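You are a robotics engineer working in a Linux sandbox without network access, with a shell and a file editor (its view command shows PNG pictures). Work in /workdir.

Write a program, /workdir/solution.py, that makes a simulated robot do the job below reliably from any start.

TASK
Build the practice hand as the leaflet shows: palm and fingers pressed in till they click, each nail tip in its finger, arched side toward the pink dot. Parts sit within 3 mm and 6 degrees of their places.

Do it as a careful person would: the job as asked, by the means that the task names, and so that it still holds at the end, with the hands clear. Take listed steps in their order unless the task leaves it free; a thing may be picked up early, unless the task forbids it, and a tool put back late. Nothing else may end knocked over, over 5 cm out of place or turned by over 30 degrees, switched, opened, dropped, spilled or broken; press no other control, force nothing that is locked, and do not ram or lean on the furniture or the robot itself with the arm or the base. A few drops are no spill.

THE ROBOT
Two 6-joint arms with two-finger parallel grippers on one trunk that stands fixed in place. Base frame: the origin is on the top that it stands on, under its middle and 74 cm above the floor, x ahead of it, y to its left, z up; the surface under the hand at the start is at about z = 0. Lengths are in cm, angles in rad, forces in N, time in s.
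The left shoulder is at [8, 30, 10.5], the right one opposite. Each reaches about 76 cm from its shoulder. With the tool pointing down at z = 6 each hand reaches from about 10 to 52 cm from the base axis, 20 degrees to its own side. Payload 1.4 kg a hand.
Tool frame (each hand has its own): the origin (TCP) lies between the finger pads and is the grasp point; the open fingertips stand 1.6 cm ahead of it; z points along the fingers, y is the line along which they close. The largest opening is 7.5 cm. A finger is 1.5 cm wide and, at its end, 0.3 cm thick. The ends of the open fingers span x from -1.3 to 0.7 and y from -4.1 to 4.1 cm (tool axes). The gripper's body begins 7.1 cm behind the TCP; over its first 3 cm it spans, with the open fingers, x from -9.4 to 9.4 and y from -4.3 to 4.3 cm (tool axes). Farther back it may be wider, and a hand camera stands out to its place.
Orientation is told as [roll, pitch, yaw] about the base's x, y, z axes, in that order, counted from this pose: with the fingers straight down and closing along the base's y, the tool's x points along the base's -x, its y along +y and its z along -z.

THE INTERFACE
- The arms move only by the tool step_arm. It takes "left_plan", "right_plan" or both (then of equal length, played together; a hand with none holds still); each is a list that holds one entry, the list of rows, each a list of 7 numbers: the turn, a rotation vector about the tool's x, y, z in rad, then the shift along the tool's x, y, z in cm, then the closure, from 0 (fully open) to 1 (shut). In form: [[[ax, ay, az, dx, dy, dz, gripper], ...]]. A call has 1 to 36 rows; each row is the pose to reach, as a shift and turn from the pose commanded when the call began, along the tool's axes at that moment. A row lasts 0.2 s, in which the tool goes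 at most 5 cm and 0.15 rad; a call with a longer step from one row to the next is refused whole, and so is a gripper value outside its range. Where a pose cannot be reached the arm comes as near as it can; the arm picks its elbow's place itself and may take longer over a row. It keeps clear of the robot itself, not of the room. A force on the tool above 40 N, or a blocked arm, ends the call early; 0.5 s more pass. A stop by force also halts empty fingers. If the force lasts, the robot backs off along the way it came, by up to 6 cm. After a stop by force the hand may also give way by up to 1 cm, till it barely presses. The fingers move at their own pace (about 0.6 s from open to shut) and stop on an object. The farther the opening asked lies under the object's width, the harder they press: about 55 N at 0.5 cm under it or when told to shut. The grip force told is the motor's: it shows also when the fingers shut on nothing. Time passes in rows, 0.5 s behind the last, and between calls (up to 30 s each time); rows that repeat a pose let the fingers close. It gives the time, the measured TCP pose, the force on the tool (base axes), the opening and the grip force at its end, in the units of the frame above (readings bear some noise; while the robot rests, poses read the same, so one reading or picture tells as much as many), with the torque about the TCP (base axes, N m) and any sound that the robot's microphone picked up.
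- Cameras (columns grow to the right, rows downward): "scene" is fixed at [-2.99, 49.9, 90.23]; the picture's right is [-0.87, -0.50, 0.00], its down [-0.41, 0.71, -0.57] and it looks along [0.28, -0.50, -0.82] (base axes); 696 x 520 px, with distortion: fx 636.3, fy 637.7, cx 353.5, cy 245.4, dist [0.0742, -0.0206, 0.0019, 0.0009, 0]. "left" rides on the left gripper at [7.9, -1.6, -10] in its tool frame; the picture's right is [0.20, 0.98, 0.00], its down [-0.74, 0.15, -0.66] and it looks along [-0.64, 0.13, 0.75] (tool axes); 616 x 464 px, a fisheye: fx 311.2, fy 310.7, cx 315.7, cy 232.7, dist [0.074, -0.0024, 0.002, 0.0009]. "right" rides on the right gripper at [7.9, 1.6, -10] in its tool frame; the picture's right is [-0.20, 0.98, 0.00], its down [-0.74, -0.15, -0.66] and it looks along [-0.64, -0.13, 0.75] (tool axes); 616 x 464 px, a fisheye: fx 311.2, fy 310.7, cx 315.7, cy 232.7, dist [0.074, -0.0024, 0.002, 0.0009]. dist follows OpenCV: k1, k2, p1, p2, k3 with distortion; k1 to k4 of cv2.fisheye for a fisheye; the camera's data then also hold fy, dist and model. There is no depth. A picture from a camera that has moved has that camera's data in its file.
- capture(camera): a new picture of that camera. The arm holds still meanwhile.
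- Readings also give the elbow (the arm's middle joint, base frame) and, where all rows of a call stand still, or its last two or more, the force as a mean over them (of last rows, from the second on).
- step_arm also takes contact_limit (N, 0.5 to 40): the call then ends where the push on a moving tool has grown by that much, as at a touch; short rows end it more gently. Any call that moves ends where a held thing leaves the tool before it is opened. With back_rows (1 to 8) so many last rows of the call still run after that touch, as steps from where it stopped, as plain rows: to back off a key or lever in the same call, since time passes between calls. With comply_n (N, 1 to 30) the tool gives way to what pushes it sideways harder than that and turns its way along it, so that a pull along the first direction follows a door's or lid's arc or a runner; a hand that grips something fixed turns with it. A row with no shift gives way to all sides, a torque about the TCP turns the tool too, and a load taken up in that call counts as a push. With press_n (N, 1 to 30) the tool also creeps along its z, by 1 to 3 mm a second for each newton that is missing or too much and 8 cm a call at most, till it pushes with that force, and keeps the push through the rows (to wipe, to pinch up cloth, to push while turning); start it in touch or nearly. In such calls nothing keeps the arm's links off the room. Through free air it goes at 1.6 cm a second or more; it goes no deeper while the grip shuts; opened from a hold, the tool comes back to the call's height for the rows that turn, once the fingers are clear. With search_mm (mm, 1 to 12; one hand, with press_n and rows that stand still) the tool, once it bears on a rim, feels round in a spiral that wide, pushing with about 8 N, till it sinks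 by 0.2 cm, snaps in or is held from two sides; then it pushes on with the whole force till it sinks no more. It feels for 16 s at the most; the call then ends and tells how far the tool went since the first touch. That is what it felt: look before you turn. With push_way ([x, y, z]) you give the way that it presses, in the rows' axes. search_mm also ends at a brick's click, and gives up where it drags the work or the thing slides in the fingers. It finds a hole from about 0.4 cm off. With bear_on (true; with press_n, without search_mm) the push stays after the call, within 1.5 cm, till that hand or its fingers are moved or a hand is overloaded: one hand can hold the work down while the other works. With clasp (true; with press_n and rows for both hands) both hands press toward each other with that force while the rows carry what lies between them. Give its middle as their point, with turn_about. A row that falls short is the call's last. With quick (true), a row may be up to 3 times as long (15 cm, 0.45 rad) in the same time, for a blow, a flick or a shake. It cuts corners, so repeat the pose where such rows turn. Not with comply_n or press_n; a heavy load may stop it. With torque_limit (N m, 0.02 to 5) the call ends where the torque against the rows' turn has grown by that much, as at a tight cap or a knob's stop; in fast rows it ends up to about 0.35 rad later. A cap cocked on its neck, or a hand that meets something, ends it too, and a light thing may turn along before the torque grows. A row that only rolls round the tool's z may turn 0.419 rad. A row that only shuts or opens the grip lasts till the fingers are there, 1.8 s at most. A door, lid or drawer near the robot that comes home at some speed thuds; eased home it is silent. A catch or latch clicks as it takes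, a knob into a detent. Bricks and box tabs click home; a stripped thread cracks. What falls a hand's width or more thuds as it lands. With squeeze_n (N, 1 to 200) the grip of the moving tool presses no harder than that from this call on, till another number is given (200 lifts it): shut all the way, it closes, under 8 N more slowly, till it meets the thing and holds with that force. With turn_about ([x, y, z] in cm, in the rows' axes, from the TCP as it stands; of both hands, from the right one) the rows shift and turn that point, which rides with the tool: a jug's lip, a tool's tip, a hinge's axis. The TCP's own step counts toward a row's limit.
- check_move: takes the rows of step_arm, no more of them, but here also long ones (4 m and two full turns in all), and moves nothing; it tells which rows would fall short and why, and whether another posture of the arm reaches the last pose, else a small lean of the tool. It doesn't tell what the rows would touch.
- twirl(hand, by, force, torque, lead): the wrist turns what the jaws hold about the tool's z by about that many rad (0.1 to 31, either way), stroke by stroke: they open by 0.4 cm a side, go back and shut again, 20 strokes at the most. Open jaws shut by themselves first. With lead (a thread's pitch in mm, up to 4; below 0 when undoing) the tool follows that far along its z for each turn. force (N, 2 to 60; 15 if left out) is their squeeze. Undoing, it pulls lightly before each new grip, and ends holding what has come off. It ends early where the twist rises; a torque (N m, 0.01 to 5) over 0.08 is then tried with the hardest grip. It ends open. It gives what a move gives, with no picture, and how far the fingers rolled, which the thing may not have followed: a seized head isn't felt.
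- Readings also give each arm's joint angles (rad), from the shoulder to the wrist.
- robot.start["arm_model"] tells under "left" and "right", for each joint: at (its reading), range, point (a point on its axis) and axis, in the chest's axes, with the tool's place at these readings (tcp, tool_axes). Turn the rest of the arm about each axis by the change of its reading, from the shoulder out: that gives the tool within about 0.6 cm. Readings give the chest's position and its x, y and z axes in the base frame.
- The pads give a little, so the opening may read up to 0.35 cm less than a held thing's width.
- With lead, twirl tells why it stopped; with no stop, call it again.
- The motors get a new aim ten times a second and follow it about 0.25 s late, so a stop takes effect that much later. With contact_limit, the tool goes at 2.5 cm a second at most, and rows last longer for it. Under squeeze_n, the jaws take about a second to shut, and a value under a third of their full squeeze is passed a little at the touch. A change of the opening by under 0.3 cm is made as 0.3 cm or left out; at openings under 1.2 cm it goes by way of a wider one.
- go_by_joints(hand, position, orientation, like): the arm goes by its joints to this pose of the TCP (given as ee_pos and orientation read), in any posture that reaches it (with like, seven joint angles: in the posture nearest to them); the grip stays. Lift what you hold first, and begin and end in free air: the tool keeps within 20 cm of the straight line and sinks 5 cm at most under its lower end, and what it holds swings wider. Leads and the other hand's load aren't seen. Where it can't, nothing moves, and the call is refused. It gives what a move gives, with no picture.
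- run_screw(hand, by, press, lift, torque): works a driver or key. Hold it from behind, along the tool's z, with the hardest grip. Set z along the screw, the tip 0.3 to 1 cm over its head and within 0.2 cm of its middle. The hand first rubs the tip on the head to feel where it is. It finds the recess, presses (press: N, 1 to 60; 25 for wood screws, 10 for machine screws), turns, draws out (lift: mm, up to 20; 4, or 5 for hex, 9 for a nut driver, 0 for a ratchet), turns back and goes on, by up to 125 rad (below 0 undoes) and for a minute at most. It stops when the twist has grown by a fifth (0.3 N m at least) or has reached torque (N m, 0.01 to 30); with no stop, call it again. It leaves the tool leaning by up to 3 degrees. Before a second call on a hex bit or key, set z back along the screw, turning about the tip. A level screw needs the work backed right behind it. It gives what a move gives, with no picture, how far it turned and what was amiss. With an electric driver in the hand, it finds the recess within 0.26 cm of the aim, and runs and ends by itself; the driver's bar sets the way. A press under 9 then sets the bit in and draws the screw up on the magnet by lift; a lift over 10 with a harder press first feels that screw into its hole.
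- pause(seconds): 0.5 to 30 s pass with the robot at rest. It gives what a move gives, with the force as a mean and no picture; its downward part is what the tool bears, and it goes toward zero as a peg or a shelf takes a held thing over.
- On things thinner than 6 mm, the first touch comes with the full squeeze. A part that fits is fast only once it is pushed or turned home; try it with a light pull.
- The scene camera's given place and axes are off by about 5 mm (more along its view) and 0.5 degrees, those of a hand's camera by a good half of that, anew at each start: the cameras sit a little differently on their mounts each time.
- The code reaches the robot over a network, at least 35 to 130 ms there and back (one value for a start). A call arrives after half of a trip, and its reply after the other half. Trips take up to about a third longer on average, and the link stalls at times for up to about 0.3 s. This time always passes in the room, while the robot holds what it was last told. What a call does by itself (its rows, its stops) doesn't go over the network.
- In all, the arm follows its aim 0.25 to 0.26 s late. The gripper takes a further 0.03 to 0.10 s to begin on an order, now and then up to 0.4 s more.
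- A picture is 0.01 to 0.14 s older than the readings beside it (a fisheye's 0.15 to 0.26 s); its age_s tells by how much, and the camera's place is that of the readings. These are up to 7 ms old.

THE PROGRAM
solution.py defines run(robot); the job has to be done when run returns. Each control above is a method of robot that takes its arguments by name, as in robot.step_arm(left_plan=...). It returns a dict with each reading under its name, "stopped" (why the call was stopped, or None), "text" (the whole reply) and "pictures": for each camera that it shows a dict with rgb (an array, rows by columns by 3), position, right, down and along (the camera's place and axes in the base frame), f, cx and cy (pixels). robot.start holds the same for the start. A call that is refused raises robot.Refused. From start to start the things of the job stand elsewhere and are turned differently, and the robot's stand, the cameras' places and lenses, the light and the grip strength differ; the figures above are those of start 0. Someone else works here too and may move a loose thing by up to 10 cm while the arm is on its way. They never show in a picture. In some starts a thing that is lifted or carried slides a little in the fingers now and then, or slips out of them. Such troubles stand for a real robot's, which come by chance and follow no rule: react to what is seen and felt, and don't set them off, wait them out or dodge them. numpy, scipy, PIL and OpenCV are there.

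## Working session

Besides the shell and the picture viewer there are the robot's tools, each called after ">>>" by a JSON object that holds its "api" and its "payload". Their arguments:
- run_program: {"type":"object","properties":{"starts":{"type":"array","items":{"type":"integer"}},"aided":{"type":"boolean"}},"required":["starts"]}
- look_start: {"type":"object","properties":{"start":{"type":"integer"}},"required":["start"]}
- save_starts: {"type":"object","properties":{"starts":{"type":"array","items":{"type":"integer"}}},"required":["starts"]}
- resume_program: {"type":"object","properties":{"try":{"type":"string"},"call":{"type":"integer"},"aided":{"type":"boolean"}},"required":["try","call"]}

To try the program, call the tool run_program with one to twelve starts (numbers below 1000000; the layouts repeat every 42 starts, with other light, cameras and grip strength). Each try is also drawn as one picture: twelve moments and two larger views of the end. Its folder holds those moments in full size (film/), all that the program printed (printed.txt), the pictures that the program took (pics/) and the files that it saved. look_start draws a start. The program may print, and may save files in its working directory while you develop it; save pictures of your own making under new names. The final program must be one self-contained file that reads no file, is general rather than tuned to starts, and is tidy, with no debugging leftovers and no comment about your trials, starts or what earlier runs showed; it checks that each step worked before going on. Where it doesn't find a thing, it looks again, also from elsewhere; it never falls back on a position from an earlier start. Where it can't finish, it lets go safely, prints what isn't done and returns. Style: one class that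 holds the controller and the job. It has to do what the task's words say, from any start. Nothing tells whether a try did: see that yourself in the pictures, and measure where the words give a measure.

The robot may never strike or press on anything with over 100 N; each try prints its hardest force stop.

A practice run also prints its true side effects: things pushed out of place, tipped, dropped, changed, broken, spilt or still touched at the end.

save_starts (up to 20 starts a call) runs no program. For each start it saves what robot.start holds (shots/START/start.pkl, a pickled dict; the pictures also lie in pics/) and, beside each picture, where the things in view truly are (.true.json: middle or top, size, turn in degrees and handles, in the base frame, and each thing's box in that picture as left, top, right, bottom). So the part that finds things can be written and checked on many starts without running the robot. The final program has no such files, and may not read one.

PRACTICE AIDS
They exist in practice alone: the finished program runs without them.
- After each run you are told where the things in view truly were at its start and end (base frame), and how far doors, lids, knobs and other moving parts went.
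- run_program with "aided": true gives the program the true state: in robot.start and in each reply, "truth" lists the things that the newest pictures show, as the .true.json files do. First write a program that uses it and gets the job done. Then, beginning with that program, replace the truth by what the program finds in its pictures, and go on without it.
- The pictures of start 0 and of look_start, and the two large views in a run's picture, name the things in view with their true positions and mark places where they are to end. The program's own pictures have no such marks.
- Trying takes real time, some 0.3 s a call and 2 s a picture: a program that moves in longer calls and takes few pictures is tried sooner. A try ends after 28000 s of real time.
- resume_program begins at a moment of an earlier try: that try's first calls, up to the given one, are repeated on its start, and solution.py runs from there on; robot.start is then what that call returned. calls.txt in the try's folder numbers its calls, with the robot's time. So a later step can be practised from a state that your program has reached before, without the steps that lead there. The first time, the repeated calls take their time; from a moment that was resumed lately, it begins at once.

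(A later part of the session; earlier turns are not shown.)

>>> {"api": "run_program", "payload": {"starts": [292,293,294,295,296,297,298,299,300,301,302,303]}}

```text
start 292: the program ran to its end; ended at 1913 s after 914 calls; force stops 0; side effects: none; picture: runs/053_start292/film.png
truly, at the start (base frame, cm): wrist cuff middle [22.4, 1.4, 0.5], turned -20.0 degrees; wrist piece middle [47.2, 21.9, 1.5], turned 126.0 degrees; yellow nail tip middle [25.2, -9.8, 2.2], turned -118.0 degrees; teal nail tip middle [23.6, -12.8, 2.2], turned -118.0 degrees; palm middle [23.7, 14.6, 1.7], turned -115.0 degrees; long finger middle [42.5, -36.1, 5.3], turned -91.0 degrees; medium finger middle [42.6, -23.5, 4.8], turned -91.0 degrees; medium finger middle [42.5, -31.9, 4.8], turned -91.0 degrees; short finger middle [34.0, -15.0, 0.9], turned 31.0 degrees; thumb middle [48.4, -39.8, 1.0], turned -57.0 degrees; finger rack middle [42.6, -27.7, 0.9], turned -91.0 degrees; practice hand leaflet middle [64.9, -34.4, 13.3], turned -88.0 degrees; tip rack middle [22.0, -15.8, 0.7], turned -118.0 degrees; hand stand middle [36.0, -5.0, 3.8], turned -90.0 degrees
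truly, at the end (base frame, cm): wrist cuff middle [36.0, -5.0, 1.9], turned 88.0 degrees; wrist piece middle [36.0, -5.0, 3.9], turned 91.0 degrees; yellow nail tip middle [35.7, -3.9, 21.1], turned -90.0 degrees; purple nail tip middle [35.7, -1.7, 20.0], turned -89.0 degrees; teal nail tip middle [35.7, -6.1, 20.0], turned -90.0 degrees; blue nail tip middle [35.7, -8.3, 18.5], turned -89.0 degrees; red nail tip middle [35.7, 2.1, 14.7], turned -89.0 degrees; palm middle [36.0, -3.7, 9.4], turned -90.0 degrees; long finger middle [36.0, -3.9, 16.9], turned -90.0 degrees; medium finger middle [36.0, -1.7, 16.4], turned -89.0 degrees; medium finger middle [36.0, -6.1, 16.4], turned -90.0 degrees; short finger middle [36.0, -8.3, 15.6], turned -89.0 degrees; thumb middle [36.0, 1.5, 11.8], turned -89.0 degrees; finger rack middle [42.4, -27.6, 0.9], turned -91.0 degrees; tip rack middle [22.1, -16.1, 0.7], turned -118.0 degrees; practice hand leaflet middle [64.9, -34.4, 13.3], turned -88.0 degrees
The hand is built.

start 293: the program ran to its end; ended at 1862 s after 909 calls; force stops 0; side effects: none; picture: runs/053_start293/film.png
truly, at the start (base frame, cm): wrist cuff middle [31.3, 17.0, 0.5], turned 121.0 degrees; wrist piece middle [33.3, 33.0, 1.5], turned -22.0 degrees; yellow nail tip middle [28.1, -16.2, 2.2], turned -79.0 degrees; purple nail tip middle [30.6, -29.5, 2.2], turned -79.0 degrees; teal nail tip middle [28.7, -19.5, 2.2], turned -79.0 degrees; blue nail tip middle [30.0, -26.2, 2.2], turned -79.0 degrees; red nail tip middle [29.4, -22.8, 2.2], turned -79.0 degrees; palm middle [53.3, 23.0, 1.7], turned -135.0 degrees; long finger middle [39.1, -34.0, 5.3], turned -87.0 degrees; medium finger middle [38.5, -21.4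, 4.8], turned -87.0 degrees; medium finger middle [38.9, -29.8, 4.8], turned -87.0 degrees; short finger middle [34.2, 7.4, 0.9], turned -97.0 degrees; thumb middle [49.5, -32.1, 0.9], turned -119.0 degrees; finger rack middle [38.7, -25.6, 0.9], turned -87.0 degrees; tip rack middle [29.4, -22.8, 0.7], turned -79.0 degrees; practice hand leaflet middle [69.9, -20.8, 13.3], turned -94.0 degrees
truly, at the end (base frame, cm): wrist cuff middle [36.0, 0.0, 1.9], turned 91.0 degrees; wrist piece middle [36.0, 0.0, 3.9], turned -89.0 degrees; yellow nail tip middle [35.7, 1.2, 21.1], turned -92.0 degrees; purple nail tip middle [35.8, 3.4, 20.0], turned -92.0 degrees; teal nail tip middle [35.7, -1.1, 20.0], turned -91.0 degrees; blue nail tip middle [35.7, -3.2, 18.5], turned -91.0 degrees; red nail tip middle [35.8, 7.1, 14.7], turned -90.0 degrees; palm middle [36.0, 1.3, 9.4], turned -90.0 degrees; long finger middle [36.0, 1.1, 16.9], turned -92.0 degrees; medium finger middle [36.0, 3.3, 16.4], turned -92.0 degrees; medium finger middle [36.0, -1.1, 16.4], turned -91.0 degrees; short finger middle [36.0, -3.3, 15.6], turned -91.0 degrees; thumb middle [36.1, 6.6, 11.8], turned -90.0 degrees; finger rack middle [38.7, -25.6, 0.9], turned -87.0 degrees; tip rack middle [29.3, -22.9, 0.7], turned -79.0 degrees
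The hand is built.

start 294: the program ran to its end; ended at 1685 s after 835 calls; force stops 0; side effects: none; picture: runs/053_start294/film.png
truly, at the start (base frame, cm): wrist cuff middle [35.6, 35.4, 0.5], turned -117.0 degrees; wrist piece middle [53.6, 34.1, 1.5], turned 43.0 degrees; yellow nail tip middle [18.4, -3.9, 2.2], turned -92.0 degrees; purple nail tip middle [17.8, -17.5, 2.2], turned -92.0 degrees; teal nail tip middle [18.2, -7.3, 2.2], turned -92.0 degrees; blue nail tip middle [17.9, -14.1, 2.2], turned -92.0 degrees; red nail tip middle [18.1, -10.7, 2.2], turned -92.0 degrees; palm middle [21.9, 19.9, 1.7], turned -116.0 degrees; long finger middle [38.9, -19.7, 5.3], turned -103.0 degrees; medium finger middle [41.7, -7.5, 4.8], turned -103.0 degrees; medium finger middle [39.9, -15.7, 4.8], turned -103.0 degrees; short finger middle [21.5, 8.3, 0.9], turned -76.0 degrees; thumb middle [34.0, -32.4, 0.9], turned -21.0 degrees; finger rack middle [40.8, -11.6, 0.9], turned -103.0 degrees; hand stand middle [36.0, 10.0, 3.8], turned -90.0 degrees; practice hand leaflet middle [61.5, -7.4, 13.3], turned -88.0 degrees
truly, at the end (base frame, cm): wrist cuff middle [36.1, 10.0, 1.9], turned 90.0 degrees; wrist piece middle [36.1, 10.1, 3.9], turned -90.0 degrees; yellow nail tip middle [35.8, 11.1, 21.1], turned -91.0 degrees; purple nail tip middle [35.8, 13.4, 20.0], turned -91.0 degrees; teal nail tip middle [35.8, 9.0, 20.0], turned -91.0 degrees; blue nail tip middle [35.7, 6.8, 18.5], turned -91.0 degrees; red nail tip middle [35.8, 17.1, 14.7], turned -90.0 degrees; palm middle [36.1, 11.4, 9.4], turned -91.0 degrees; long finger middle [36.1, 11.1, 16.9], turned -91.0 degrees; medium finger middle [36.1, 13.3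, 16.4], turned -91.0 degrees; medium finger middle [36.0, 8.9, 16.4], turned -91.0 degrees; short finger middle [36.0, 6.7, 15.6], turned -91.0 degrees; thumb middle [36.1, 16.6, 11.8], turned -90.0 degrees
The hand is built.

start 295: the program ran to its end; ended at 1728 s after 852 calls; force stops 0; side effects: none; picture: runs/053_start295/film.png
truly, at the start (base frame, cm): wrist cuff middle [47.4, 7.4, 0.5], turned 66.0 degrees; wrist piece middle [42.4, 28.6, 1.5], turned 21.0 degrees; yellow nail tip middle [29.1, -11.0, 2.2], turned -85.0 degrees; purple nail tip middle [30.4, -24.5, 2.2], turned -85.0 degrees; teal nail tip middle [29.4, -14.3, 2.2], turned -85.0 degrees; blue nail tip middle [30.1, -21.1, 2.2], turned -85.0 degrees; red nail tip middle [29.7, -17.7, 2.2], turned -85.0 degrees; palm middle [18.5, -3.5, 1.7], turned -30.0 degrees; long finger middle [40.9, -25.4, 5.3], turned -98.0 degrees; medium finger middle [42.7, -12.9, 4.8], turned -98.0 degrees; medium finger middle [41.5, -21.2, 4.8], turned -98.0 degrees; short finger middle [49.7, -18.3, 0.9], turned 159.0 degrees; thumb middle [30.9, 27.3, 0.9], turned 23.0 degrees; finger rack middle [42.1, -17.1, 0.9], turned -98.0 degrees; tip rack middle [29.7, -17.7, 0.7], turned -85.0 degrees; hand stand middle [36.0, 5.0, 3.8], turned -90.0 degrees
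truly, at the end (base frame, cm): yellow nail tip middle [35.7, 6.1, 21.1], turned -90.0 degrees; purple nail tip middle [35.7, 8.3, 20.0], turned -89.0 degrees; teal nail tip middle [35.7, 3.9, 20.0], turned -90.0 degrees; blue nail tip middle [35.7, 1.7, 18.5], turned -89.0 degrees; red nail tip middle [35.7, 12.1, 14.7], turned -90.0 degrees; palm middle [36.0, 6.3, 9.4], turned -90.0 degrees; long finger middle [36.0, 6.1, 16.9], turned -90.0 degrees; medium finger middle [36.0, 8.3, 16.4], turned -89.0 degrees; medium finger middle [36.0, 3.9, 16.4], turned -90.0 degrees; short finger middle [36.0, 1.7, 15.6], turned -89.0 degrees; thumb middle [36.0, 11.5, 11.8], turned -90.0 degrees; tip rack middle [29.4, -17.8, 0.7], turned -84.0 degrees; finger rack middle [42.2, -17.2, 0.9], turned -98.0 degrees
The hand is built.

start 296: the program ran to its end; ended at 1963 s after 934 calls; force stops 0; side effects: none; picture: runs/053_start296/film.png
truly, at the start (base frame, cm): wrist cuff middle [30.5, 12.2, 0.5], turned -114.0 degrees; wrist piece middle [30.5, 23.8, 1.5], turned 114.0 degrees; yellow nail tip middle [23.6, -16.5, 2.2], turned -92.0 degrees; purple nail tip middle [23.1, -30.1, 2.2], turned -92.0 degrees; teal nail tip middle [23.5, -19.9, 2.2], turned -92.0 degrees; blue nail tip middle [23.3, -26.7, 2.2], turned -92.0 degrees; red nail tip middle [23.4, -23.3, 2.2], turned -92.0 degrees; palm middle [10.3, 15.5, 1.7], turned -6.0 degrees; long finger middle [45.3, -23.1, 5.3], turned -85.0 degrees; medium finger middle [44.3, -10.5, 4.8], turned -85.0 degrees; medium finger middle [45.0, -18.9, 4.8], turned -85.0 degrees; short finger middle [47.2, 3.3, 0.9], turned 84.0 degrees; thumb middle [34.4, -42.9, 0.9], turned 104.0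 degrees; finger rack middle [44.7, -14.7, 0.9], turned -85.0 degrees; practice hand leaflet middle [60.3, -30.6, 13.3], turned -89.0 degrees; tip rack middle [23.4, -23.3, 0.7], turned -92.0 degrees
truly, at the end (base frame, cm): wrist cuff middle [31.1, 0.0, 1.9], turned -90.0 degrees; wrist piece middle [31.0, 0.0, 3.9], turned 90.0 degrees; yellow nail tip middle [30.7, 1.1, 21.1], turned -90.0 degrees; purple nail tip middle [30.7, 3.3, 20.0], turned -91.0 degrees; teal nail tip middle [30.7, -1.1, 20.0], turned -90.0 degrees; blue nail tip middle [30.8, -3.3, 18.5], turned -90.0 degrees; red nail tip middle [30.7, 7.1, 14.7], turned -89.0 degrees; palm middle [31.0, 1.3, 9.4], turned -90.0 degrees; long finger middle [31.0, 1.1, 16.9], turned -90.0 degrees; medium finger middle [31.0, 3.3, 16.4], turned -91.0 degrees; medium finger middle [31.0, -1.1, 16.4], turned -90.0 degrees; short finger middle [31.0, -3.3, 15.6], turned -90.0 degrees; thumb middle [31.0, 6.5, 11.8], turned -89.0 degrees; tip rack middle [23.5, -23.4, 0.7], turned -92.0 degrees; practice hand leaflet middle [60.3, -30.6, 13.3], turned -89.0 degrees
The hand is built.

start 297: the program ran to its end; ended at 1886 s after 904 calls; force stops 0; side effects: none; picture: runs/053_start297/film.png
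truly, at the start (base frame, cm): wrist cuff middle [22.5, 25.0, 0.5], turned 179.0 degrees; wrist piece middle [48.0, 8.5, 1.5], turned 176.0 degrees; yellow nail tip middle [30.5, -16.0, 2.2], turned -113.0 degrees; purple nail tip middle [25.3, -28.5, 2.2], turned -113.0 degrees; teal nail tip middle [29.2, -19.1, 2.2], turned -113.0 degrees; blue nail tip middle [26.6, -25.4, 2.2], turned -113.0 degrees; red nail tip middle [27.9, -22.2, 2.2], turned -113.0 degrees; palm middle [45.3, 30.4, 1.7], turned 107.0 degrees; long finger middle [43.1, -28.0, 5.3], turned -79.0 degrees; medium finger middle [40.7, -15.6, 4.8], turned -79.0 degrees; medium finger middle [42.3, -23.9, 4.8], turned -79.0 degrees; short finger middle [46.9, 4.0, 0.9], turned 70.0 degrees; thumb middle [34.7, 24.3, 0.9], turned -87.0 degrees; finger rack middle [41.5, -19.7, 0.9], turned -79.0 degrees; tip rack middle [27.9, -22.2, 0.7], turned -113.0 degrees; practice hand leaflet middle [60.5, -27.1, 13.3], turned -96.0 degrees
truly, at the end (base frame, cm): wrist cuff middle [31.0, 5.0, 1.9], turned 91.0 degrees; wrist piece middle [31.0, 5.0, 3.9], turned 91.0 degrees; yellow nail tip middle [30.7, 6.1, 21.1], turned -90.0 degrees; purple nail tip middle [30.7, 8.3, 20.0], turned -91.0 degrees; teal nail tip middle [30.7, 3.9, 20.0], turned -90.0 degrees; blue nail tip middle [30.7, 1.7, 18.5], turned -91.0 degrees; red nail tip middle [30.7, 12.1, 14.7], turned -89.0 degrees; palm middle [31.0, 6.3, 9.4], turned -90.0 degrees; long finger middle [31.0, 6.1, 16.9], turned -90.0 degrees; medium finger middle [31.0, 8.3, 16.4], turned -91.0 degrees; medium finger middle [31.0, 3.9, 16.4], turned -90.0 degrees; short finger middle [31.0, 1.7, 15.6], turned -91.0 degrees; thumb middle [31.0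, 11.5, 11.8], turned -89.0 degrees; tip rack middle [28.0, -22.6, 0.7], turned -112.0 degrees; finger rack middle [41.5, -19.7, 0.9], turned -79.0 degrees; practice hand leaflet middle [60.5, -27.1, 13.3], turned -96.0 degrees
The hand is built.

start 298: the program ran to its end; ended at 1741 s after 855 calls; force stops 0; side effects: none; picture: runs/053_start298/film.png
truly, at the start (base frame, cm): wrist cuff middle [34.9, 40.8, 0.5], turned -5.0 degrees; wrist piece middle [24.4, 16.1, 1.5], turned 47.0 degrees; yellow nail tip middle [29.8, -15.7, 2.2], turned -98.0 degrees; purple nail tip middle [27.8, -29.1, 2.2], turned -98.0 degrees; teal nail tip middle [29.3, -19.1, 2.2], turned -98.0 degrees; blue nail tip middle [28.3, -25.8, 2.2], turned -98.0 degrees; red nail tip middle [28.8, -22.4, 2.2], turned -98.0 degrees; palm middle [44.0, 24.1, 1.7], turned -141.0 degrees; long finger middle [41.4, -24.7, 5.3], turned -84.0 degrees; medium finger middle [40.1, -12.2, 4.8], turned -84.0 degrees; medium finger middle [41.0, -20.5, 4.8], turned -84.0 degrees; short finger middle [49.5, -14.5, 0.9], turned 128.0 degrees; thumb middle [24.2, 4.2, 0.9], turned -119.0 degrees; finger rack middle [40.6, -16.4, 0.9], turned -84.0 degrees; tip rack middle [28.8, -22.4, 0.7], turned -98.0 degrees; practice hand leaflet middle [65.9, -28.4, 13.3], turned -89.0 degrees
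truly, at the end (base frame, cm): wrist cuff middle [36.0, 5.0, 1.9], turned -89.0 degrees; wrist piece middle [36.0, 5.0, 3.9], turned -89.0 degrees; yellow nail tip middle [35.7, 6.1, 21.1], turned -90.0 degrees; purple nail tip middle [35.7, 8.3, 20.0], turned -87.0 degrees; teal nail tip middle [35.8, 3.9, 20.0], turned -90.0 degrees; blue nail tip middle [35.8, 1.7, 18.5], turned -90.0 degrees; red nail tip middle [35.7, 12.1, 14.7], turned -89.0 degrees; palm middle [36.0, 6.3, 9.4], turned -89.0 degrees; long finger middle [36.0, 6.1, 16.9], turned -90.0 degrees; medium finger middle [36.0, 8.3, 16.4], turned -87.0 degrees; medium finger middle [36.0, 3.9, 16.4], turned -90.0 degrees; short finger middle [36.1, 1.7, 15.6], turned -90.0 degrees; thumb middle [35.9, 11.5, 11.8], turned -89.0 degrees; tip rack middle [28.9, -22.5, 0.7], turned -99.0 degrees; finger rack middle [40.5, -16.3, 0.9], turned -84.0 degrees
The hand is built.

start 299: the program ran to its end; ended at 1972 s after 950 calls; force stops 0; side effects: none; picture: runs/053_start299/film.png
truly, at the start (base frame, cm): wrist cuff middle [4.1, 11.6, 0.5], turned 76.0 degrees; wrist piece middle [10.9, -7.1, 1.5], turned -6.0 degrees; yellow nail tip middle [36.3, -20.6, 2.2], turned -19.0 degrees; purple nail tip middle [49.2, -25.0, 2.2], turned -19.0 degrees; teal nail tip middle [39.5, -21.7, 2.2], turned -19.0 degrees; blue nail tip middle [46.0, -23.9, 2.2], turned -19.0 degrees; red nail tip middle [42.7, -22.8, 2.2], turned -19.0 degrees; palm middle [14.7, 7.4, 1.7], turned 30.0 degrees; long finger middle [53.4, -19.5, 5.3], turned -52.0 degrees; medium finger middle [45.6, -9.6, 4.8], turned -52.0 degrees; medium finger middle [50.8, -16.2, 4.8], turned -52.0 degrees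; short finger middle [61.7, -12.8, 0.9], turned 105.0 degrees; thumb middle [46.6, 6.7, 0.9], turned -142.0 degrees; tip rack middle [42.7, -22.8, 0.7], turned -19.0 degrees; finger rack middle [48.2, -12.9, 0.9], turned -52.0 degrees; hand stand middle [29.0, 0.7, 3.8], turned -45.0 degrees
truly, at the end (base frame, cm): wrist cuff middle [29.0, 0.8, 1.9], turned -45.0 degrees; wrist piece middle [29.0, 0.7, 3.9], turned -45.0 degrees; yellow nail tip middle [28.0, 1.3, 21.1], turned -46.0 degrees; purple nail tip middle [26.5, 2.9, 20.0], turned -45.0 degrees; teal nail tip middle [29.6, -0.3, 20.0], turned -49.0 degrees; blue nail tip middle [31.2, -1.8, 18.5], turned -45.0 degrees; red nail tip middle [23.8, 5.5, 14.7], turned -45.0 degrees; palm middle [28.1, 1.7, 9.4], turned -45.0 degrees; long finger middle [28.2, 1.5, 16.9], turned -46.0 degrees; medium finger middle [26.7, 3.1, 16.4], turned -45.0 degrees; medium finger middle [29.8, -0.1, 16.4], turned -49.0 degrees; short finger middle [31.3, -1.6, 15.6], turned -45.0 degrees; thumb middle [24.4, 5.4, 11.8], turned -45.0 degrees; tip rack middle [42.7, -23.1, 0.7], turned -20.0 degrees
The hand is built.

start 300: the program ran to its end; ended at 2496 s after 1147 calls; force stops 0; side effects: none; picture: runs/053_start300/film.png
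truly, at the start (base frame, cm): wrist cuff middle [24.4, -1.1, 0.5], turned 25.0 degrees; wrist piece middle [21.0, 32.6, 1.5], turned 61.0 degrees; yellow nail tip middle [25.1, -14.4, 2.2], turned -84.0 degrees; purple nail tip middle [26.6, -27.9, 2.2], turned -84.0 degrees; teal nail tip middle [25.4, -17.7, 2.2], turned -84.0 degrees; blue nail tip middle [26.2, -24.5, 2.2], turned -84.0 degrees; red nail tip middle [25.8, -21.1, 2.2], turned -84.0 degrees; palm middle [49.4, 29.5, 1.7], turned 114.0 degrees; long finger middle [41.5, -25.8, 5.3], turned -80.0 degrees; medium finger middle [39.1, -13.4, 4.8], turned -79.0 degrees; medium finger middle [40.7, -21.7, 4.8], turned -79.0 degrees; short finger middle [47.0, 9.5, 0.9], turned -94.0 degrees; thumb middle [51.1, -1.2, 0.9], turned 66.0 degrees; finger rack middle [39.9, -17.6, 0.9], turned -79.0 degrees; tip rack middle [25.8, -21.1, 0.7], turned -84.0 degrees; practice hand leaflet middle [60.9, -27.8, 13.3], turned -78.0 degrees
truly, at the end (base frame, cm): wrist cuff middle [36.0, 5.0, 1.9], turned -89.0 degrees; wrist piece middle [36.0, 5.0, 3.9], turned -89.0 degrees; yellow nail tip middle [35.8, 6.1, 21.1], turned -90.0 degrees; purple nail tip middle [35.7, 8.3, 20.0], turned -90.0 degrees; teal nail tip middle [35.8, 3.9, 20.0], turned -90.0 degrees; blue nail tip middle [35.8, 1.7, 18.5], turned -90.0 degrees; red nail tip middle [35.7, 12.1, 14.7], turned -90.0 degrees; palm middle [36.0, 6.3, 9.4], turned -90.0 degrees; long finger middle [36.0, 6.1, 16.9], turned -90.0 degrees; medium finger middle [36.0, 8.3, 16.4], turned -90.0 degrees; medium finger middle [36.0, 3.9, 16.4], turned -90.0 degrees; short finger middle [36.1, 1.7, 15.6], turned -89.0 degrees; thumb middle [36.0, 11.5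, 11.8], turned -90.0 degrees; tip rack middle [26.0, -21.2, 0.7], turned -83.0 degrees; finger rack middle [39.9, -17.6, 0.9], turned -79.0 degrees; practice hand leaflet middle [60.9, -27.8, 13.3], turned -78.0 degrees
palm: the jaws don't get to the palm
palm: the jaws don't get to the palm
short finger: the short finger is turned another way
short finger: the short finger is turned another way
The hand is built.

start 301: the program ran to its end; ended at 1938 s after 941 calls; force stops 0; side effects: none; picture: runs/053_start301/film.png
truly, at the start (base frame, cm): wrist cuff middle [22.6, 14.6, 0.5], turned -112.0 degrees; yellow nail tip middle [27.3, 1.9, 2.2], turned -87.0 degrees; purple nail tip middle [27.9, -11.7, 2.2], turned -87.0 degrees; teal nail tip middle [27.4, -1.5, 2.2], turned -87.0 degrees; blue nail tip middle [27.7, -8.3, 2.2], turned -87.0 degrees; red nail tip middle [27.6, -4.9, 2.2], turned -87.0 degrees; palm middle [33.9, 39.3, 1.7], turned -149.0 degrees; long finger middle [43.8, -20.7, 5.3], turned -67.0 degrees; medium finger middle [39.0, -9.1, 4.8], turned -67.0 degrees; medium finger middle [42.2, -16.8, 4.8], turned -67.0 degrees; short finger middle [44.3, 3.8, 0.9], turned -111.0 degrees; thumb middle [15.9, -6.8, 0.9], turned -129.0 degrees; hand stand middle [36.0, 15.0, 3.8], turned -90.0 degrees; finger rack middle [40.6, -12.9, 0.9], turned -67.0 degrees; tip rack middle [27.6, -4.9, 0.7], turned -87.0 degrees; practice hand leaflet middle [68.1, -16.7, 13.3], turned -81.0 degrees
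truly, at the end (base frame, cm): wrist cuff middle [36.0, 15.0, 1.9], turned -90.0 degrees; wrist piece middle [36.0, 15.0, 3.9], turned 91.0 degrees; yellow nail tip middle [35.8, 16.2, 21.1], turned -90.0 degrees; purple nail tip middle [35.8, 18.4, 20.0], turned -88.0 degrees; teal nail tip middle [35.8, 14.0, 20.0], turned -90.0 degrees; blue nail tip middle [35.7, 11.8, 18.5], turned -90.0 degrees; red nail tip middle [35.8, 22.1, 14.7], turned -90.0 degrees; palm middle [36.0, 16.4, 9.4], turned -90.0 degrees; long finger middle [36.0, 16.2, 16.9], turned -90.0 degrees; medium finger middle [36.1, 18.4, 16.4], turned -88.0 degrees; medium finger middle [36.0, 14.0, 16.4], turned -90.0 degrees; short finger middle [36.0, 11.8, 15.6], turned -90.0 degrees; thumb middle [36.1, 21.6, 11.8], turned -90.0 degrees; hand stand middle [36.0, 15.1, 3.8], turned -90.0 degrees
yellow nail: the right arm didn't get all the way
The hand is built.

start 302: the program ran to its end; ended at 1873 s after 915 calls; force stops 0; side effects: none; picture: runs/053_start302/film.png
truly, at the start (base frame, cm): wrist cuff middle [29.5, 32.9, 0.5], turned 168.0 degrees; wrist piece middle [9.5, 14.3, 1.5], turned -92.0 degrees; yellow nail tip middle [21.4, -15.1, 2.2], turned -72.0 degrees; purple nail tip middle [25.5, -28.1, 2.2], turned -72.0 degrees; teal nail tip middle [22.4, -18.4, 2.2], turned -72.0 degrees; blue nail tip middle [24.5, -24.8, 2.2], turned -72.0 degrees; red nail tip middle [23.5, -21.6, 2.2], turned -72.0 degrees; palm middle [49.4, 19.7, 1.7], turned 39.0 degrees; long finger middle [51.2, -33.3, 5.3], turned -74.0 degrees; medium finger middle [47.7, -21.2, 4.8], turned -74.0 degrees; medium finger middle [50.1, -29.3, 4.8], turned -74.0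 degrees; short finger middle [38.7, -27.1, 0.9], turned -55.0 degrees; thumb middle [48.9, 3.6, 0.9], turned -98.0 degrees; finger rack middle [48.9, -25.2, 0.9], turned -74.0 degrees; tip rack middle [23.5, -21.6, 0.7], turned -72.0 degrees; practice hand leaflet middle [67.4, -29.5, 13.3], turned -87.0 degrees
truly, at the end (base frame, cm): wrist cuff middle [36.0, -5.0, 1.9], turned 91.0 degrees; wrist piece middle [36.0, -5.0, 3.9], turned -90.0 degrees; yellow nail tip middle [35.7, -3.9, 21.1], turned -91.0 degrees; purple nail tip middle [35.7, -1.7, 20.0], turned -90.0 degrees; teal nail tip middle [35.7, -6.1, 20.0], turned -90.0 degrees; blue nail tip middle [35.7, -8.3, 18.5], turned -89.0 degrees; red nail tip middle [35.7, 2.1, 14.7], turned -89.0 degrees; palm middle [36.0, -3.7, 9.4], turned -90.0 degrees; long finger middle [36.0, -3.9, 16.9], turned -91.0 degrees; medium finger middle [36.0, -1.7, 16.4], turned -90.0 degrees; medium finger middle [36.0, -6.1, 16.4], turned -90.0 degrees; short finger middle [36.0, -8.3, 15.6], turned -89.0 degrees; thumb middle [36.0, 1.5, 11.8], turned -89.0 degrees; tip rack middle [23.5, -21.7, 0.7], turned -72.0 degrees; finger rack middle [48.9, -25.2, 0.9], turned -74.0 degrees
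The hand is built.

start 303: the program ran to its end; ended at 1917 s after 922 calls; force stops 0; side effects: none; picture: runs/053_start303/film.png
truly, at the start (base frame, cm): wrist cuff middle [9.1, -7.8, 0.5], turned 13.0 degrees; wrist piece middle [17.3, 12.2, 1.5], turned 130.0 degrees; yellow nail tip middle [19.3, -9.9, 2.2], turned -89.0 degrees; purple nail tip middle [19.7, -23.5, 2.2], turned -89.0 degrees; teal nail tip middle [19.4, -13.3, 2.2], turned -89.0 degrees; blue nail tip middle [19.6, -20.1, 2.2], turned -89.0 degrees; red nail tip middle [19.5, -16.7, 2.2], turned -89.0 degrees; palm middle [34.7, 23.6, 1.7], turned 171.0 degrees; long finger middle [29.1, -33.6, 5.3], turned -98.0 degrees; medium finger middle [30.8, -21.1, 4.8], turned -98.0 degrees; medium finger middle [29.7, -29.5, 4.8], turned -98.0 degrees; short finger middle [2.5, -16.3, 0.9], turned -107.0 degrees; thumb middle [36.8, 4.1, 0.9], turned -177.0 degrees; practice hand leaflet middle [51.7, -31.3, 13.3], turned -76.0 degrees; finger rack middle [30.2, -25.3, 0.9], turned -98.0 degrees; tip rack middle [19.5, -16.7, 0.7], turned -89.0 degrees
truly, at the end (base frame, cm): wrist cuff middle [26.0, -0.1, 1.9], turned 90.0 degrees; wrist piece middle [26.0, 0.0, 3.9], turned 91.0 degrees; yellow nail tip middle [25.7, 1.0, 21.1], turned -89.0 degrees; purple nail tip middle [25.7, 3.2, 20.0], turned -91.0 degrees; teal nail tip middle [25.7, -1.1, 20.0], turned -90.0 degrees; blue nail tip middle [25.7, -3.3, 18.5], turned -90.0 degrees; red nail tip middle [25.7, 7.0, 14.7], turned -89.0 degrees; palm middle [26.0, 1.3, 9.4], turned -90.0 degrees; long finger middle [26.0, 1.0, 16.9], turned -89.0 degrees; medium finger middle [26.0, 3.2, 16.4], turned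 -91.0 degrees; medium finger middle [26.0, -1.2, 16.4], turned -90.0 degrees; short finger middle [26.0, -3.4, 15.6], turned -90.0 degrees; thumb middle [26.0, 6.5, 11.8], turned -89.0 degrees; practice hand leaflet middle [51.7, -31.3, 13.3], turned -76.0 degrees; finger rack middle [30.3, -25.3, 0.9], turned -97.0 degrees
thumb: the thumb doesn't go into its place
The hand is built.
```

```bash
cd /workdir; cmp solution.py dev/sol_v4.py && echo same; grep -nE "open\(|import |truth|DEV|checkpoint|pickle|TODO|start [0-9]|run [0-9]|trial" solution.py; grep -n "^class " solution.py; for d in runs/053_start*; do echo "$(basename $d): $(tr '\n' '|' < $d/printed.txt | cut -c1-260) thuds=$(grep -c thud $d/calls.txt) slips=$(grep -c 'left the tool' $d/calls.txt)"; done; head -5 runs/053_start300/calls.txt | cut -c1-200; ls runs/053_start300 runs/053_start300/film
```

```text
same
9:import re
10:from types import SimpleNamespace
12:import cv2
13:import numpy as np
14:from scipy.spatial.distance import cdist
15:from scipy.spatial.transform import Rotation
1524:            trial = self.explain(pics, body, about, told or best.story, start)
1526:            best = trial if best is None or trial.merit > best.merit else best
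978:class Trouble(Exception):
986:class HandBuilder:
053_start292: The hand is built.| thuds=0 slips=0
053_start293: The hand is built.| thuds=0 slips=0
053_start294: The hand is built.| thuds=0 slips=0
053_start295: The hand is built.| thuds=0 slips=0
053_start296: The hand is built.| thuds=0 slips=0
053_start297: The hand is built.| thuds=0 slips=0
053_start298: The hand is built.| thuds=0 slips=0
053_start299: The hand is built.| thuds=0 slips=0
053_start300: palm: the jaws don't get to the palm|palm: the jaws don't get to the palm|short finger: the short finger is turned another way|short finger: the short finger is turned another way|The hand is built.| thuds=0 slips=0
053_start301: yellow nail: the right arm didn't get all the way|The hand is built.| thuds=0 slips=0
053_start302: The hand is built.| thuds=0 slips=0
053_start303: thumb: the thumb doesn't go into its place|The hand is built.| thuds=0 slips=0
1 0.8 s go_by_joints
2 1.6 s go_by_joints
3 5.2 s step_arm
4 7.2 s step_arm
5 7.3 s capture
runs/053_start300:
calls.txt
film
film.png
pics
printed.txt
solution.py

runs/053_start300/film:
00_0s.png
01_53s.png
02_148s.png
03_236s.png
04_365s.png
05_560s.png
06_854s.png
07_1065s.png
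08_1320s.png
09_1627s.png
10_2227s.png
11_2496s.png
```

View /workdir/runs/053_start295/film.png

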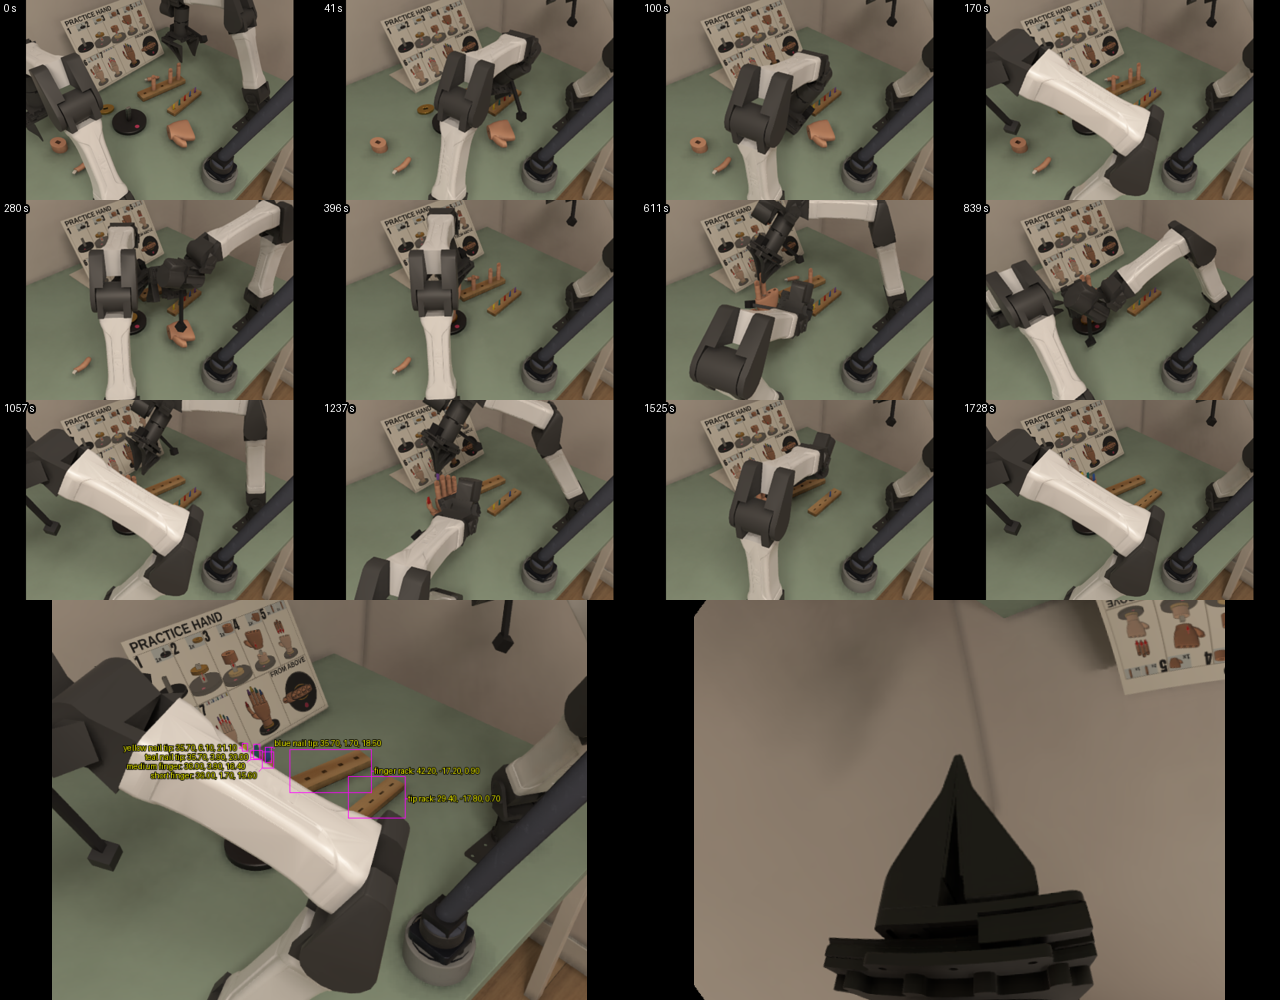

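```bash
cd /workdir/dev; cat p55_look.py | grep -v '# DEV$'
```

```text
    # ------------------------------------------------------------ looking

    def balance(self, pic):
        """Sets a camera's white from the green of the table."""
        x, y = grid(np.arange(5.0, 55), np.arange(-45.0, 55))
        pixels = project(pic, app(inv(self.where(self.cameras[pic["name"]])), np.c_[x, y, 0 * x]))
        colours = sample(cv2.blur(pic["rgb"].astype(np.float32), (5, 5)), pixels[None, in_picture(pic, pixels)])[0]
        colours = colours[colours[:, 1] > 0.6 * np.percentile(colours[:, 1], 90)]
        redness = chroma(colours)[:, 0]
        table = np.median(colours[redness < np.percentile(redness, 10) + 0.06], 0)
        red, yellow = TONES[TABLE]
        self.gains[pic["name"]] = (124 * np.exp([red, 0, red / 2 - yellow]) - 4) / table

    def calibrate_cameras(self):
        """Finds how each hand's camera sits from its own jaws, at two openings."""
        for closure in (0.5, 0.0):
            for arm in self.arms.values():
                arm.closure = closure
            self.play({hand: [arm.aim] * 5 for hand, arm in self.arms.items()})
            for hand, arm in self.arms.items():
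                pic = self.capture(hand)
                for _ in range(2):
                    self.accept(self.match([pic], [arm]))

    def share_seen(self, arm, eyes, points, hiding):
        """For camera poses, the share of the points that neither the gripper nor the given balls hide."""
        local, pic = app(inv(eyes), points), self.lenses[arm.name]
        seen = in_picture(pic, project(pic, local), 20) & ~behind_balls(local, carried(inv(eyes), hiding))
        for opening in (arm.opening - 0.8, arm.opening + 0.8):
            ahead = depth(unit(local).reshape(-1, 3), gripper_mesh(opening), inv(self.cameras[arm.name].T))
            seen &= ahead.reshape(seen.shape) > norm(local)
        return seen.mean(-1)

    def viewpoints(self, arm, points, reach, dips, ignore=(), partner=None, count=4000):
        """Free postures whose camera looks at some points: joints, camera poses and the share seen."""
        heading, dip, roll, far, x, y = self.rng.uniform([-np.pi, dips[0], -np.pi, reach[0], -0.15, -0.25],
                                                         [np.pi, dips[1], np.pi, reach[1], 0.5, 0.25], (count, 6)).T
        R = rz(heading) @ ry(dip + np.pi / 2) @ rz(roll)
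        eyes = pose(R @ rx(-x) @ ry(y), points.mean(0) - far[:, None] * R[:, :, 2])
        q = self.joints_for(arm, eyes @ inv(self.cameras[arm.name].T))
        k = np.flatnonzero(margin(q) > 0.08)[:400]
        if len(k):
            k = k[self.room(arm, q[k], partner=None if partner is None else np.vstack(partner)) > 2.5][:150]
        if not len(k):
            return q[k], eyes[k], far[k]
        other = self.other(arm)
        hiding = [carried(self.where(t), t.kind.balls) for t in self.found() if not any(t is i for i in ignore)]
        hiding = np.vstack(hiding + [self.arm_balls(other, other.q) if partner is None else partner[1]])
        hiding = hiding[norm(hiding[:, :3] - points.mean(0)) < reach[1] + 4]
        return q[k], eyes[k], self.share_seen(arm, eyes[k], points, hiding)

    def settle(self):
        self.read(self.robot.pause(seconds=0.6))

    def watch(self, arm, points, reach, dips, ignore=(), partner=None, prefer=None):
        """Takes an arm's camera to where it sees some points well; prefer(ways) rates the sides to look from."""
        q, eyes, share = self.viewpoints(arm, points, reach, dips, ignore, partner, 8000)
        ways = eyes[:, :3, 3] - points.mean(0)
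        merit = 3 * share - 0.06 * norm(ways) - 0.1 * norm(q - arm.q) + (prefer(unit(ways)) if prefer else 0)
        for k in np.argsort(-merit)[:4]:
            if share[k] > 0.5:
                way = self.route(arm, q[k])
                if way is not None:
                    return self.follow({arm.name: way})
        return False

    @staticmethod
    def quality(fit, *bodies):
        """How well the outlines of bodies lie on edges, from 0 to 1; a short outline counts for less."""
        items = [item for item in fit.items if any(item.body is body for body in bodies)]
        return sum(item.score * item.count for item in items) / (6 + sum(item.count for item in items))

    def explain(self, pics, body, about, story, start):
        """Fits pictures under one story of what has moved, beginning from a change of the estimate."""
        self.loosen(body, story.doubt)
        for thing in about:
            if thing.parent is None and thing is not body:
                self.loosen(thing, story.nudged * np.array([1, 1, 0, 0, 0, 0.2]))
        for pic in pics:
            offsets = self.arms[pic["name"]].slot.start + np.arange(6)
            self.spread[offsets, offsets] += story.astray ** 2
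        self.correct(start)
        fit = self.match(pics, [body, *about], start)
        flaws = sum(max(0.7 - item.score, 0) * min(item.count / 150, 1) for item in fit.items)
        merit = self.quality(fit, body) - 0.5 * flaws - story.price - 0.0015 * fit.strain
        return SimpleNamespace(merit=merit, fit=fit, story=story, change=start + fit.change, memory=self.memory())

    def recognise(self, pics, body, about, doubt, wider=()):
        """Takes in what pictures show of a body and those about it.

        It may have moved as far as `doubt` says. While that fits badly, less likely stories are tried: the
        things about it were nudged, the arms are astray, or one of the `wider` doubts holds.
        """
        def story(doubt, price, nudged=0.0, astray=0.0, scatter=0.0):
            return SimpleNamespace(doubt=doubt, price=price, nudged=nudged, astray=astray, scatter=scatter)

        stories = [story(0.03 * doubt, 0), story(doubt, 0.015), story(doubt, 0.03, 0.25), None,
                   story(doubt, 0.03, astray=0.008),
                   story(doubt, 0.05, 1.0), story(doubt, 0.05, astray=0.025), story(doubt, 0.015, scatter=1), None]
        for k, wide in enumerate(wider):
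            stories += [story(wide, 0.04, scatter=1)] + [None] * (k % 2)
        memory, best = self.memory(), None
        for attempt, told in enumerate(stories):
            start = np.zeros(len(self.spread)) if told else best.change.copy()
            scatter = told.scatter if told else 0.2
            start[body.slot] += scatter * self.rng.multivariate_normal(np.zeros(6), (told or best.story).doubt)
            trial = self.explain(pics, body, about, told or best.story, start)
            self.recall(memory)
            best = trial if best is None or trial.merit > best.merit else best
            if best.merit > (0.62 if attempt < 8 else 0.5) and best.fit.strain < (30 if attempt < 8 else 60):
                break
        self.recall(best.memory)
        if self.quality(best.fit, body) < (0.44 if best.merit > 0.15 else 0.62):
            self.recall(memory)
            return False
        self.accept(best.fit)
        return True

    def variants(self, pics, body, moves, doubt):
        """Fits pictures with a body, and what stands on it, moved in several ways; the estimate stays as it is."""
        memory, fits = self.memory(), []
        for T in moves:
            self.reframe(body, T)
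            self.loosen(body, doubt)
            fit = self.match(pics, [thing for thing in self.found() if self.rides_on(thing, body)])
            fit.merit, fit.memory = sum(item.count * (item.score - 0.35) for item in fit.items), self.memory()
            fits.append(fit)
            self.recall(memory)
        return fits

    def adopt(self, variant):
        self.recall(variant.memory)
        self.accept(variant)

    def check_way(self, rack):
        """Weighs up, look by look, which end of a rack is which, by what stands in it."""
        fits = self.variants(self.fit.pics, rack, [np.eye(4), HALF_TURN], SLIGHT)
        rack.pointing = rack.pointing + (fits[0].merit - fits[1].merit) * rack.T[:3, 0]
        if rack.pointing @ rack.T[:3, 0] < 0:
            self.reframe(rack, HALF_TURN)
            raise Trouble(f"the {rack.name} is the other way round", 0.3)

    def check_lean(self, part):
        """Tries a part that shows badly in its rack at several leans, as a jolt may leave it."""
        quality = self.quality(self.fit, part)
        if quality < 0.6:
            moves = inv(part.T) @ RACKED[part.name][1] @ (LEANS if part.kind.tamps else LEANS[6:7])
            fits = self.variants(self.fit.pics, part, moves, [0.1, 0.08, 0.25, 0.08, 0.08, 0.08])
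            best = max(fits, key=lambda fit: self.quality(fit, part) - 0.005 * fit.strain)
            if self.quality(best, part) > max(quality + 0.05, 0.5):
                self.adopt(best)

    def check_arch(self, part):
        """Weighs up, look by look, which way round a loose nail is; its arch shows from an end or in its seat."""
        eyes = np.array([self.where(self.cameras[pic["name"]])[:3, 3] for pic in self.fit.pics])
        end_on = abs(unit(app(inv(self.where(part)), eyes))[:, 2]).max() > 0.4
        fits = self.variants(self.fit.pics, part, NAIL_TURNS, [0.1, 0.1, 0.15, 0.03, 0.05, 0.1])
        merits = np.array([self.quality(fit, part) for fit in fits])
        if not end_on and part.parent is not self.things[SEATS[part.name].base]:
            merits = merits.reshape(2, 2).max(1).repeat(2)
        part.ways = part.ways + merits
        best = part.ways.argmax()
        if best:
            self.reframe(part, NAIL_TURNS[best])
            part.ways, part.home = part.ways[np.arange(4) ^ best], False
            raise Trouble(f"the {part.name} is the other way round", 0.3)

    def check_roll(self, part):
        """Tries a finger that has lain loose at several rolls in the latest pictures; the ledge at its tip tells."""
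        if part.ways is not None and part.parent is None:  # a nail may rock on its arch, and is taken as if level
            self.reframe(part, pose(rz(-np.arctan(part.T[2, 0] / part.T[2, 1]))))
            self.loosen(part, 0.2 * np.eye(6)[5])
        if part.ways is not None:
            self.check_arch(part)
        if not part.may_have_rolled:
            return
        rolls = np.arange(0, 6, np.pi / (4 if part.parent is None else 2))
        fits = self.variants(self.fit.pics, part, pose(rz(rolls)), [0.01, 0.01, 0.02, 0.005, 0.005, 0.25])
        merits = np.array([fit.merit for fit in fits]) - CLEAR_MARGIN * (rolls > 0)
        if merits.argmax() > 0:
            self.adopt(fits[merits.argmax()])
            raise Trouble(f"the {part.name} is turned another way")
        part.may_have_rolled = part.parent is None or merits[0] - merits[np.cos(rolls) < 0.1].max() < 3 * CLEAR_MARGIN

    def shows(self, body):
        """Whether the latest pictures leave it open that a body is where it is thought to be."""
        items = [item for item in self.fit.items if item.body is body]
        return sum(item.count for item in items) < 40 or self.quality(self.fit, body) > 0.3

    def study(self, arms, body, about, doubt, wider=()):
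        self.settle()
        return self.recognise([self.capture(arm.name) for arm in arms], body, about, doubt, wider)

    def family(self, body):
        """The things that belong with a body: all that stands on the same thing on the table."""
        while body.parent is not None and not self.is_arm(body.parent):
            body = body.parent
        return [thing for thing in self.found() if self.rides_on(thing, body)]
```

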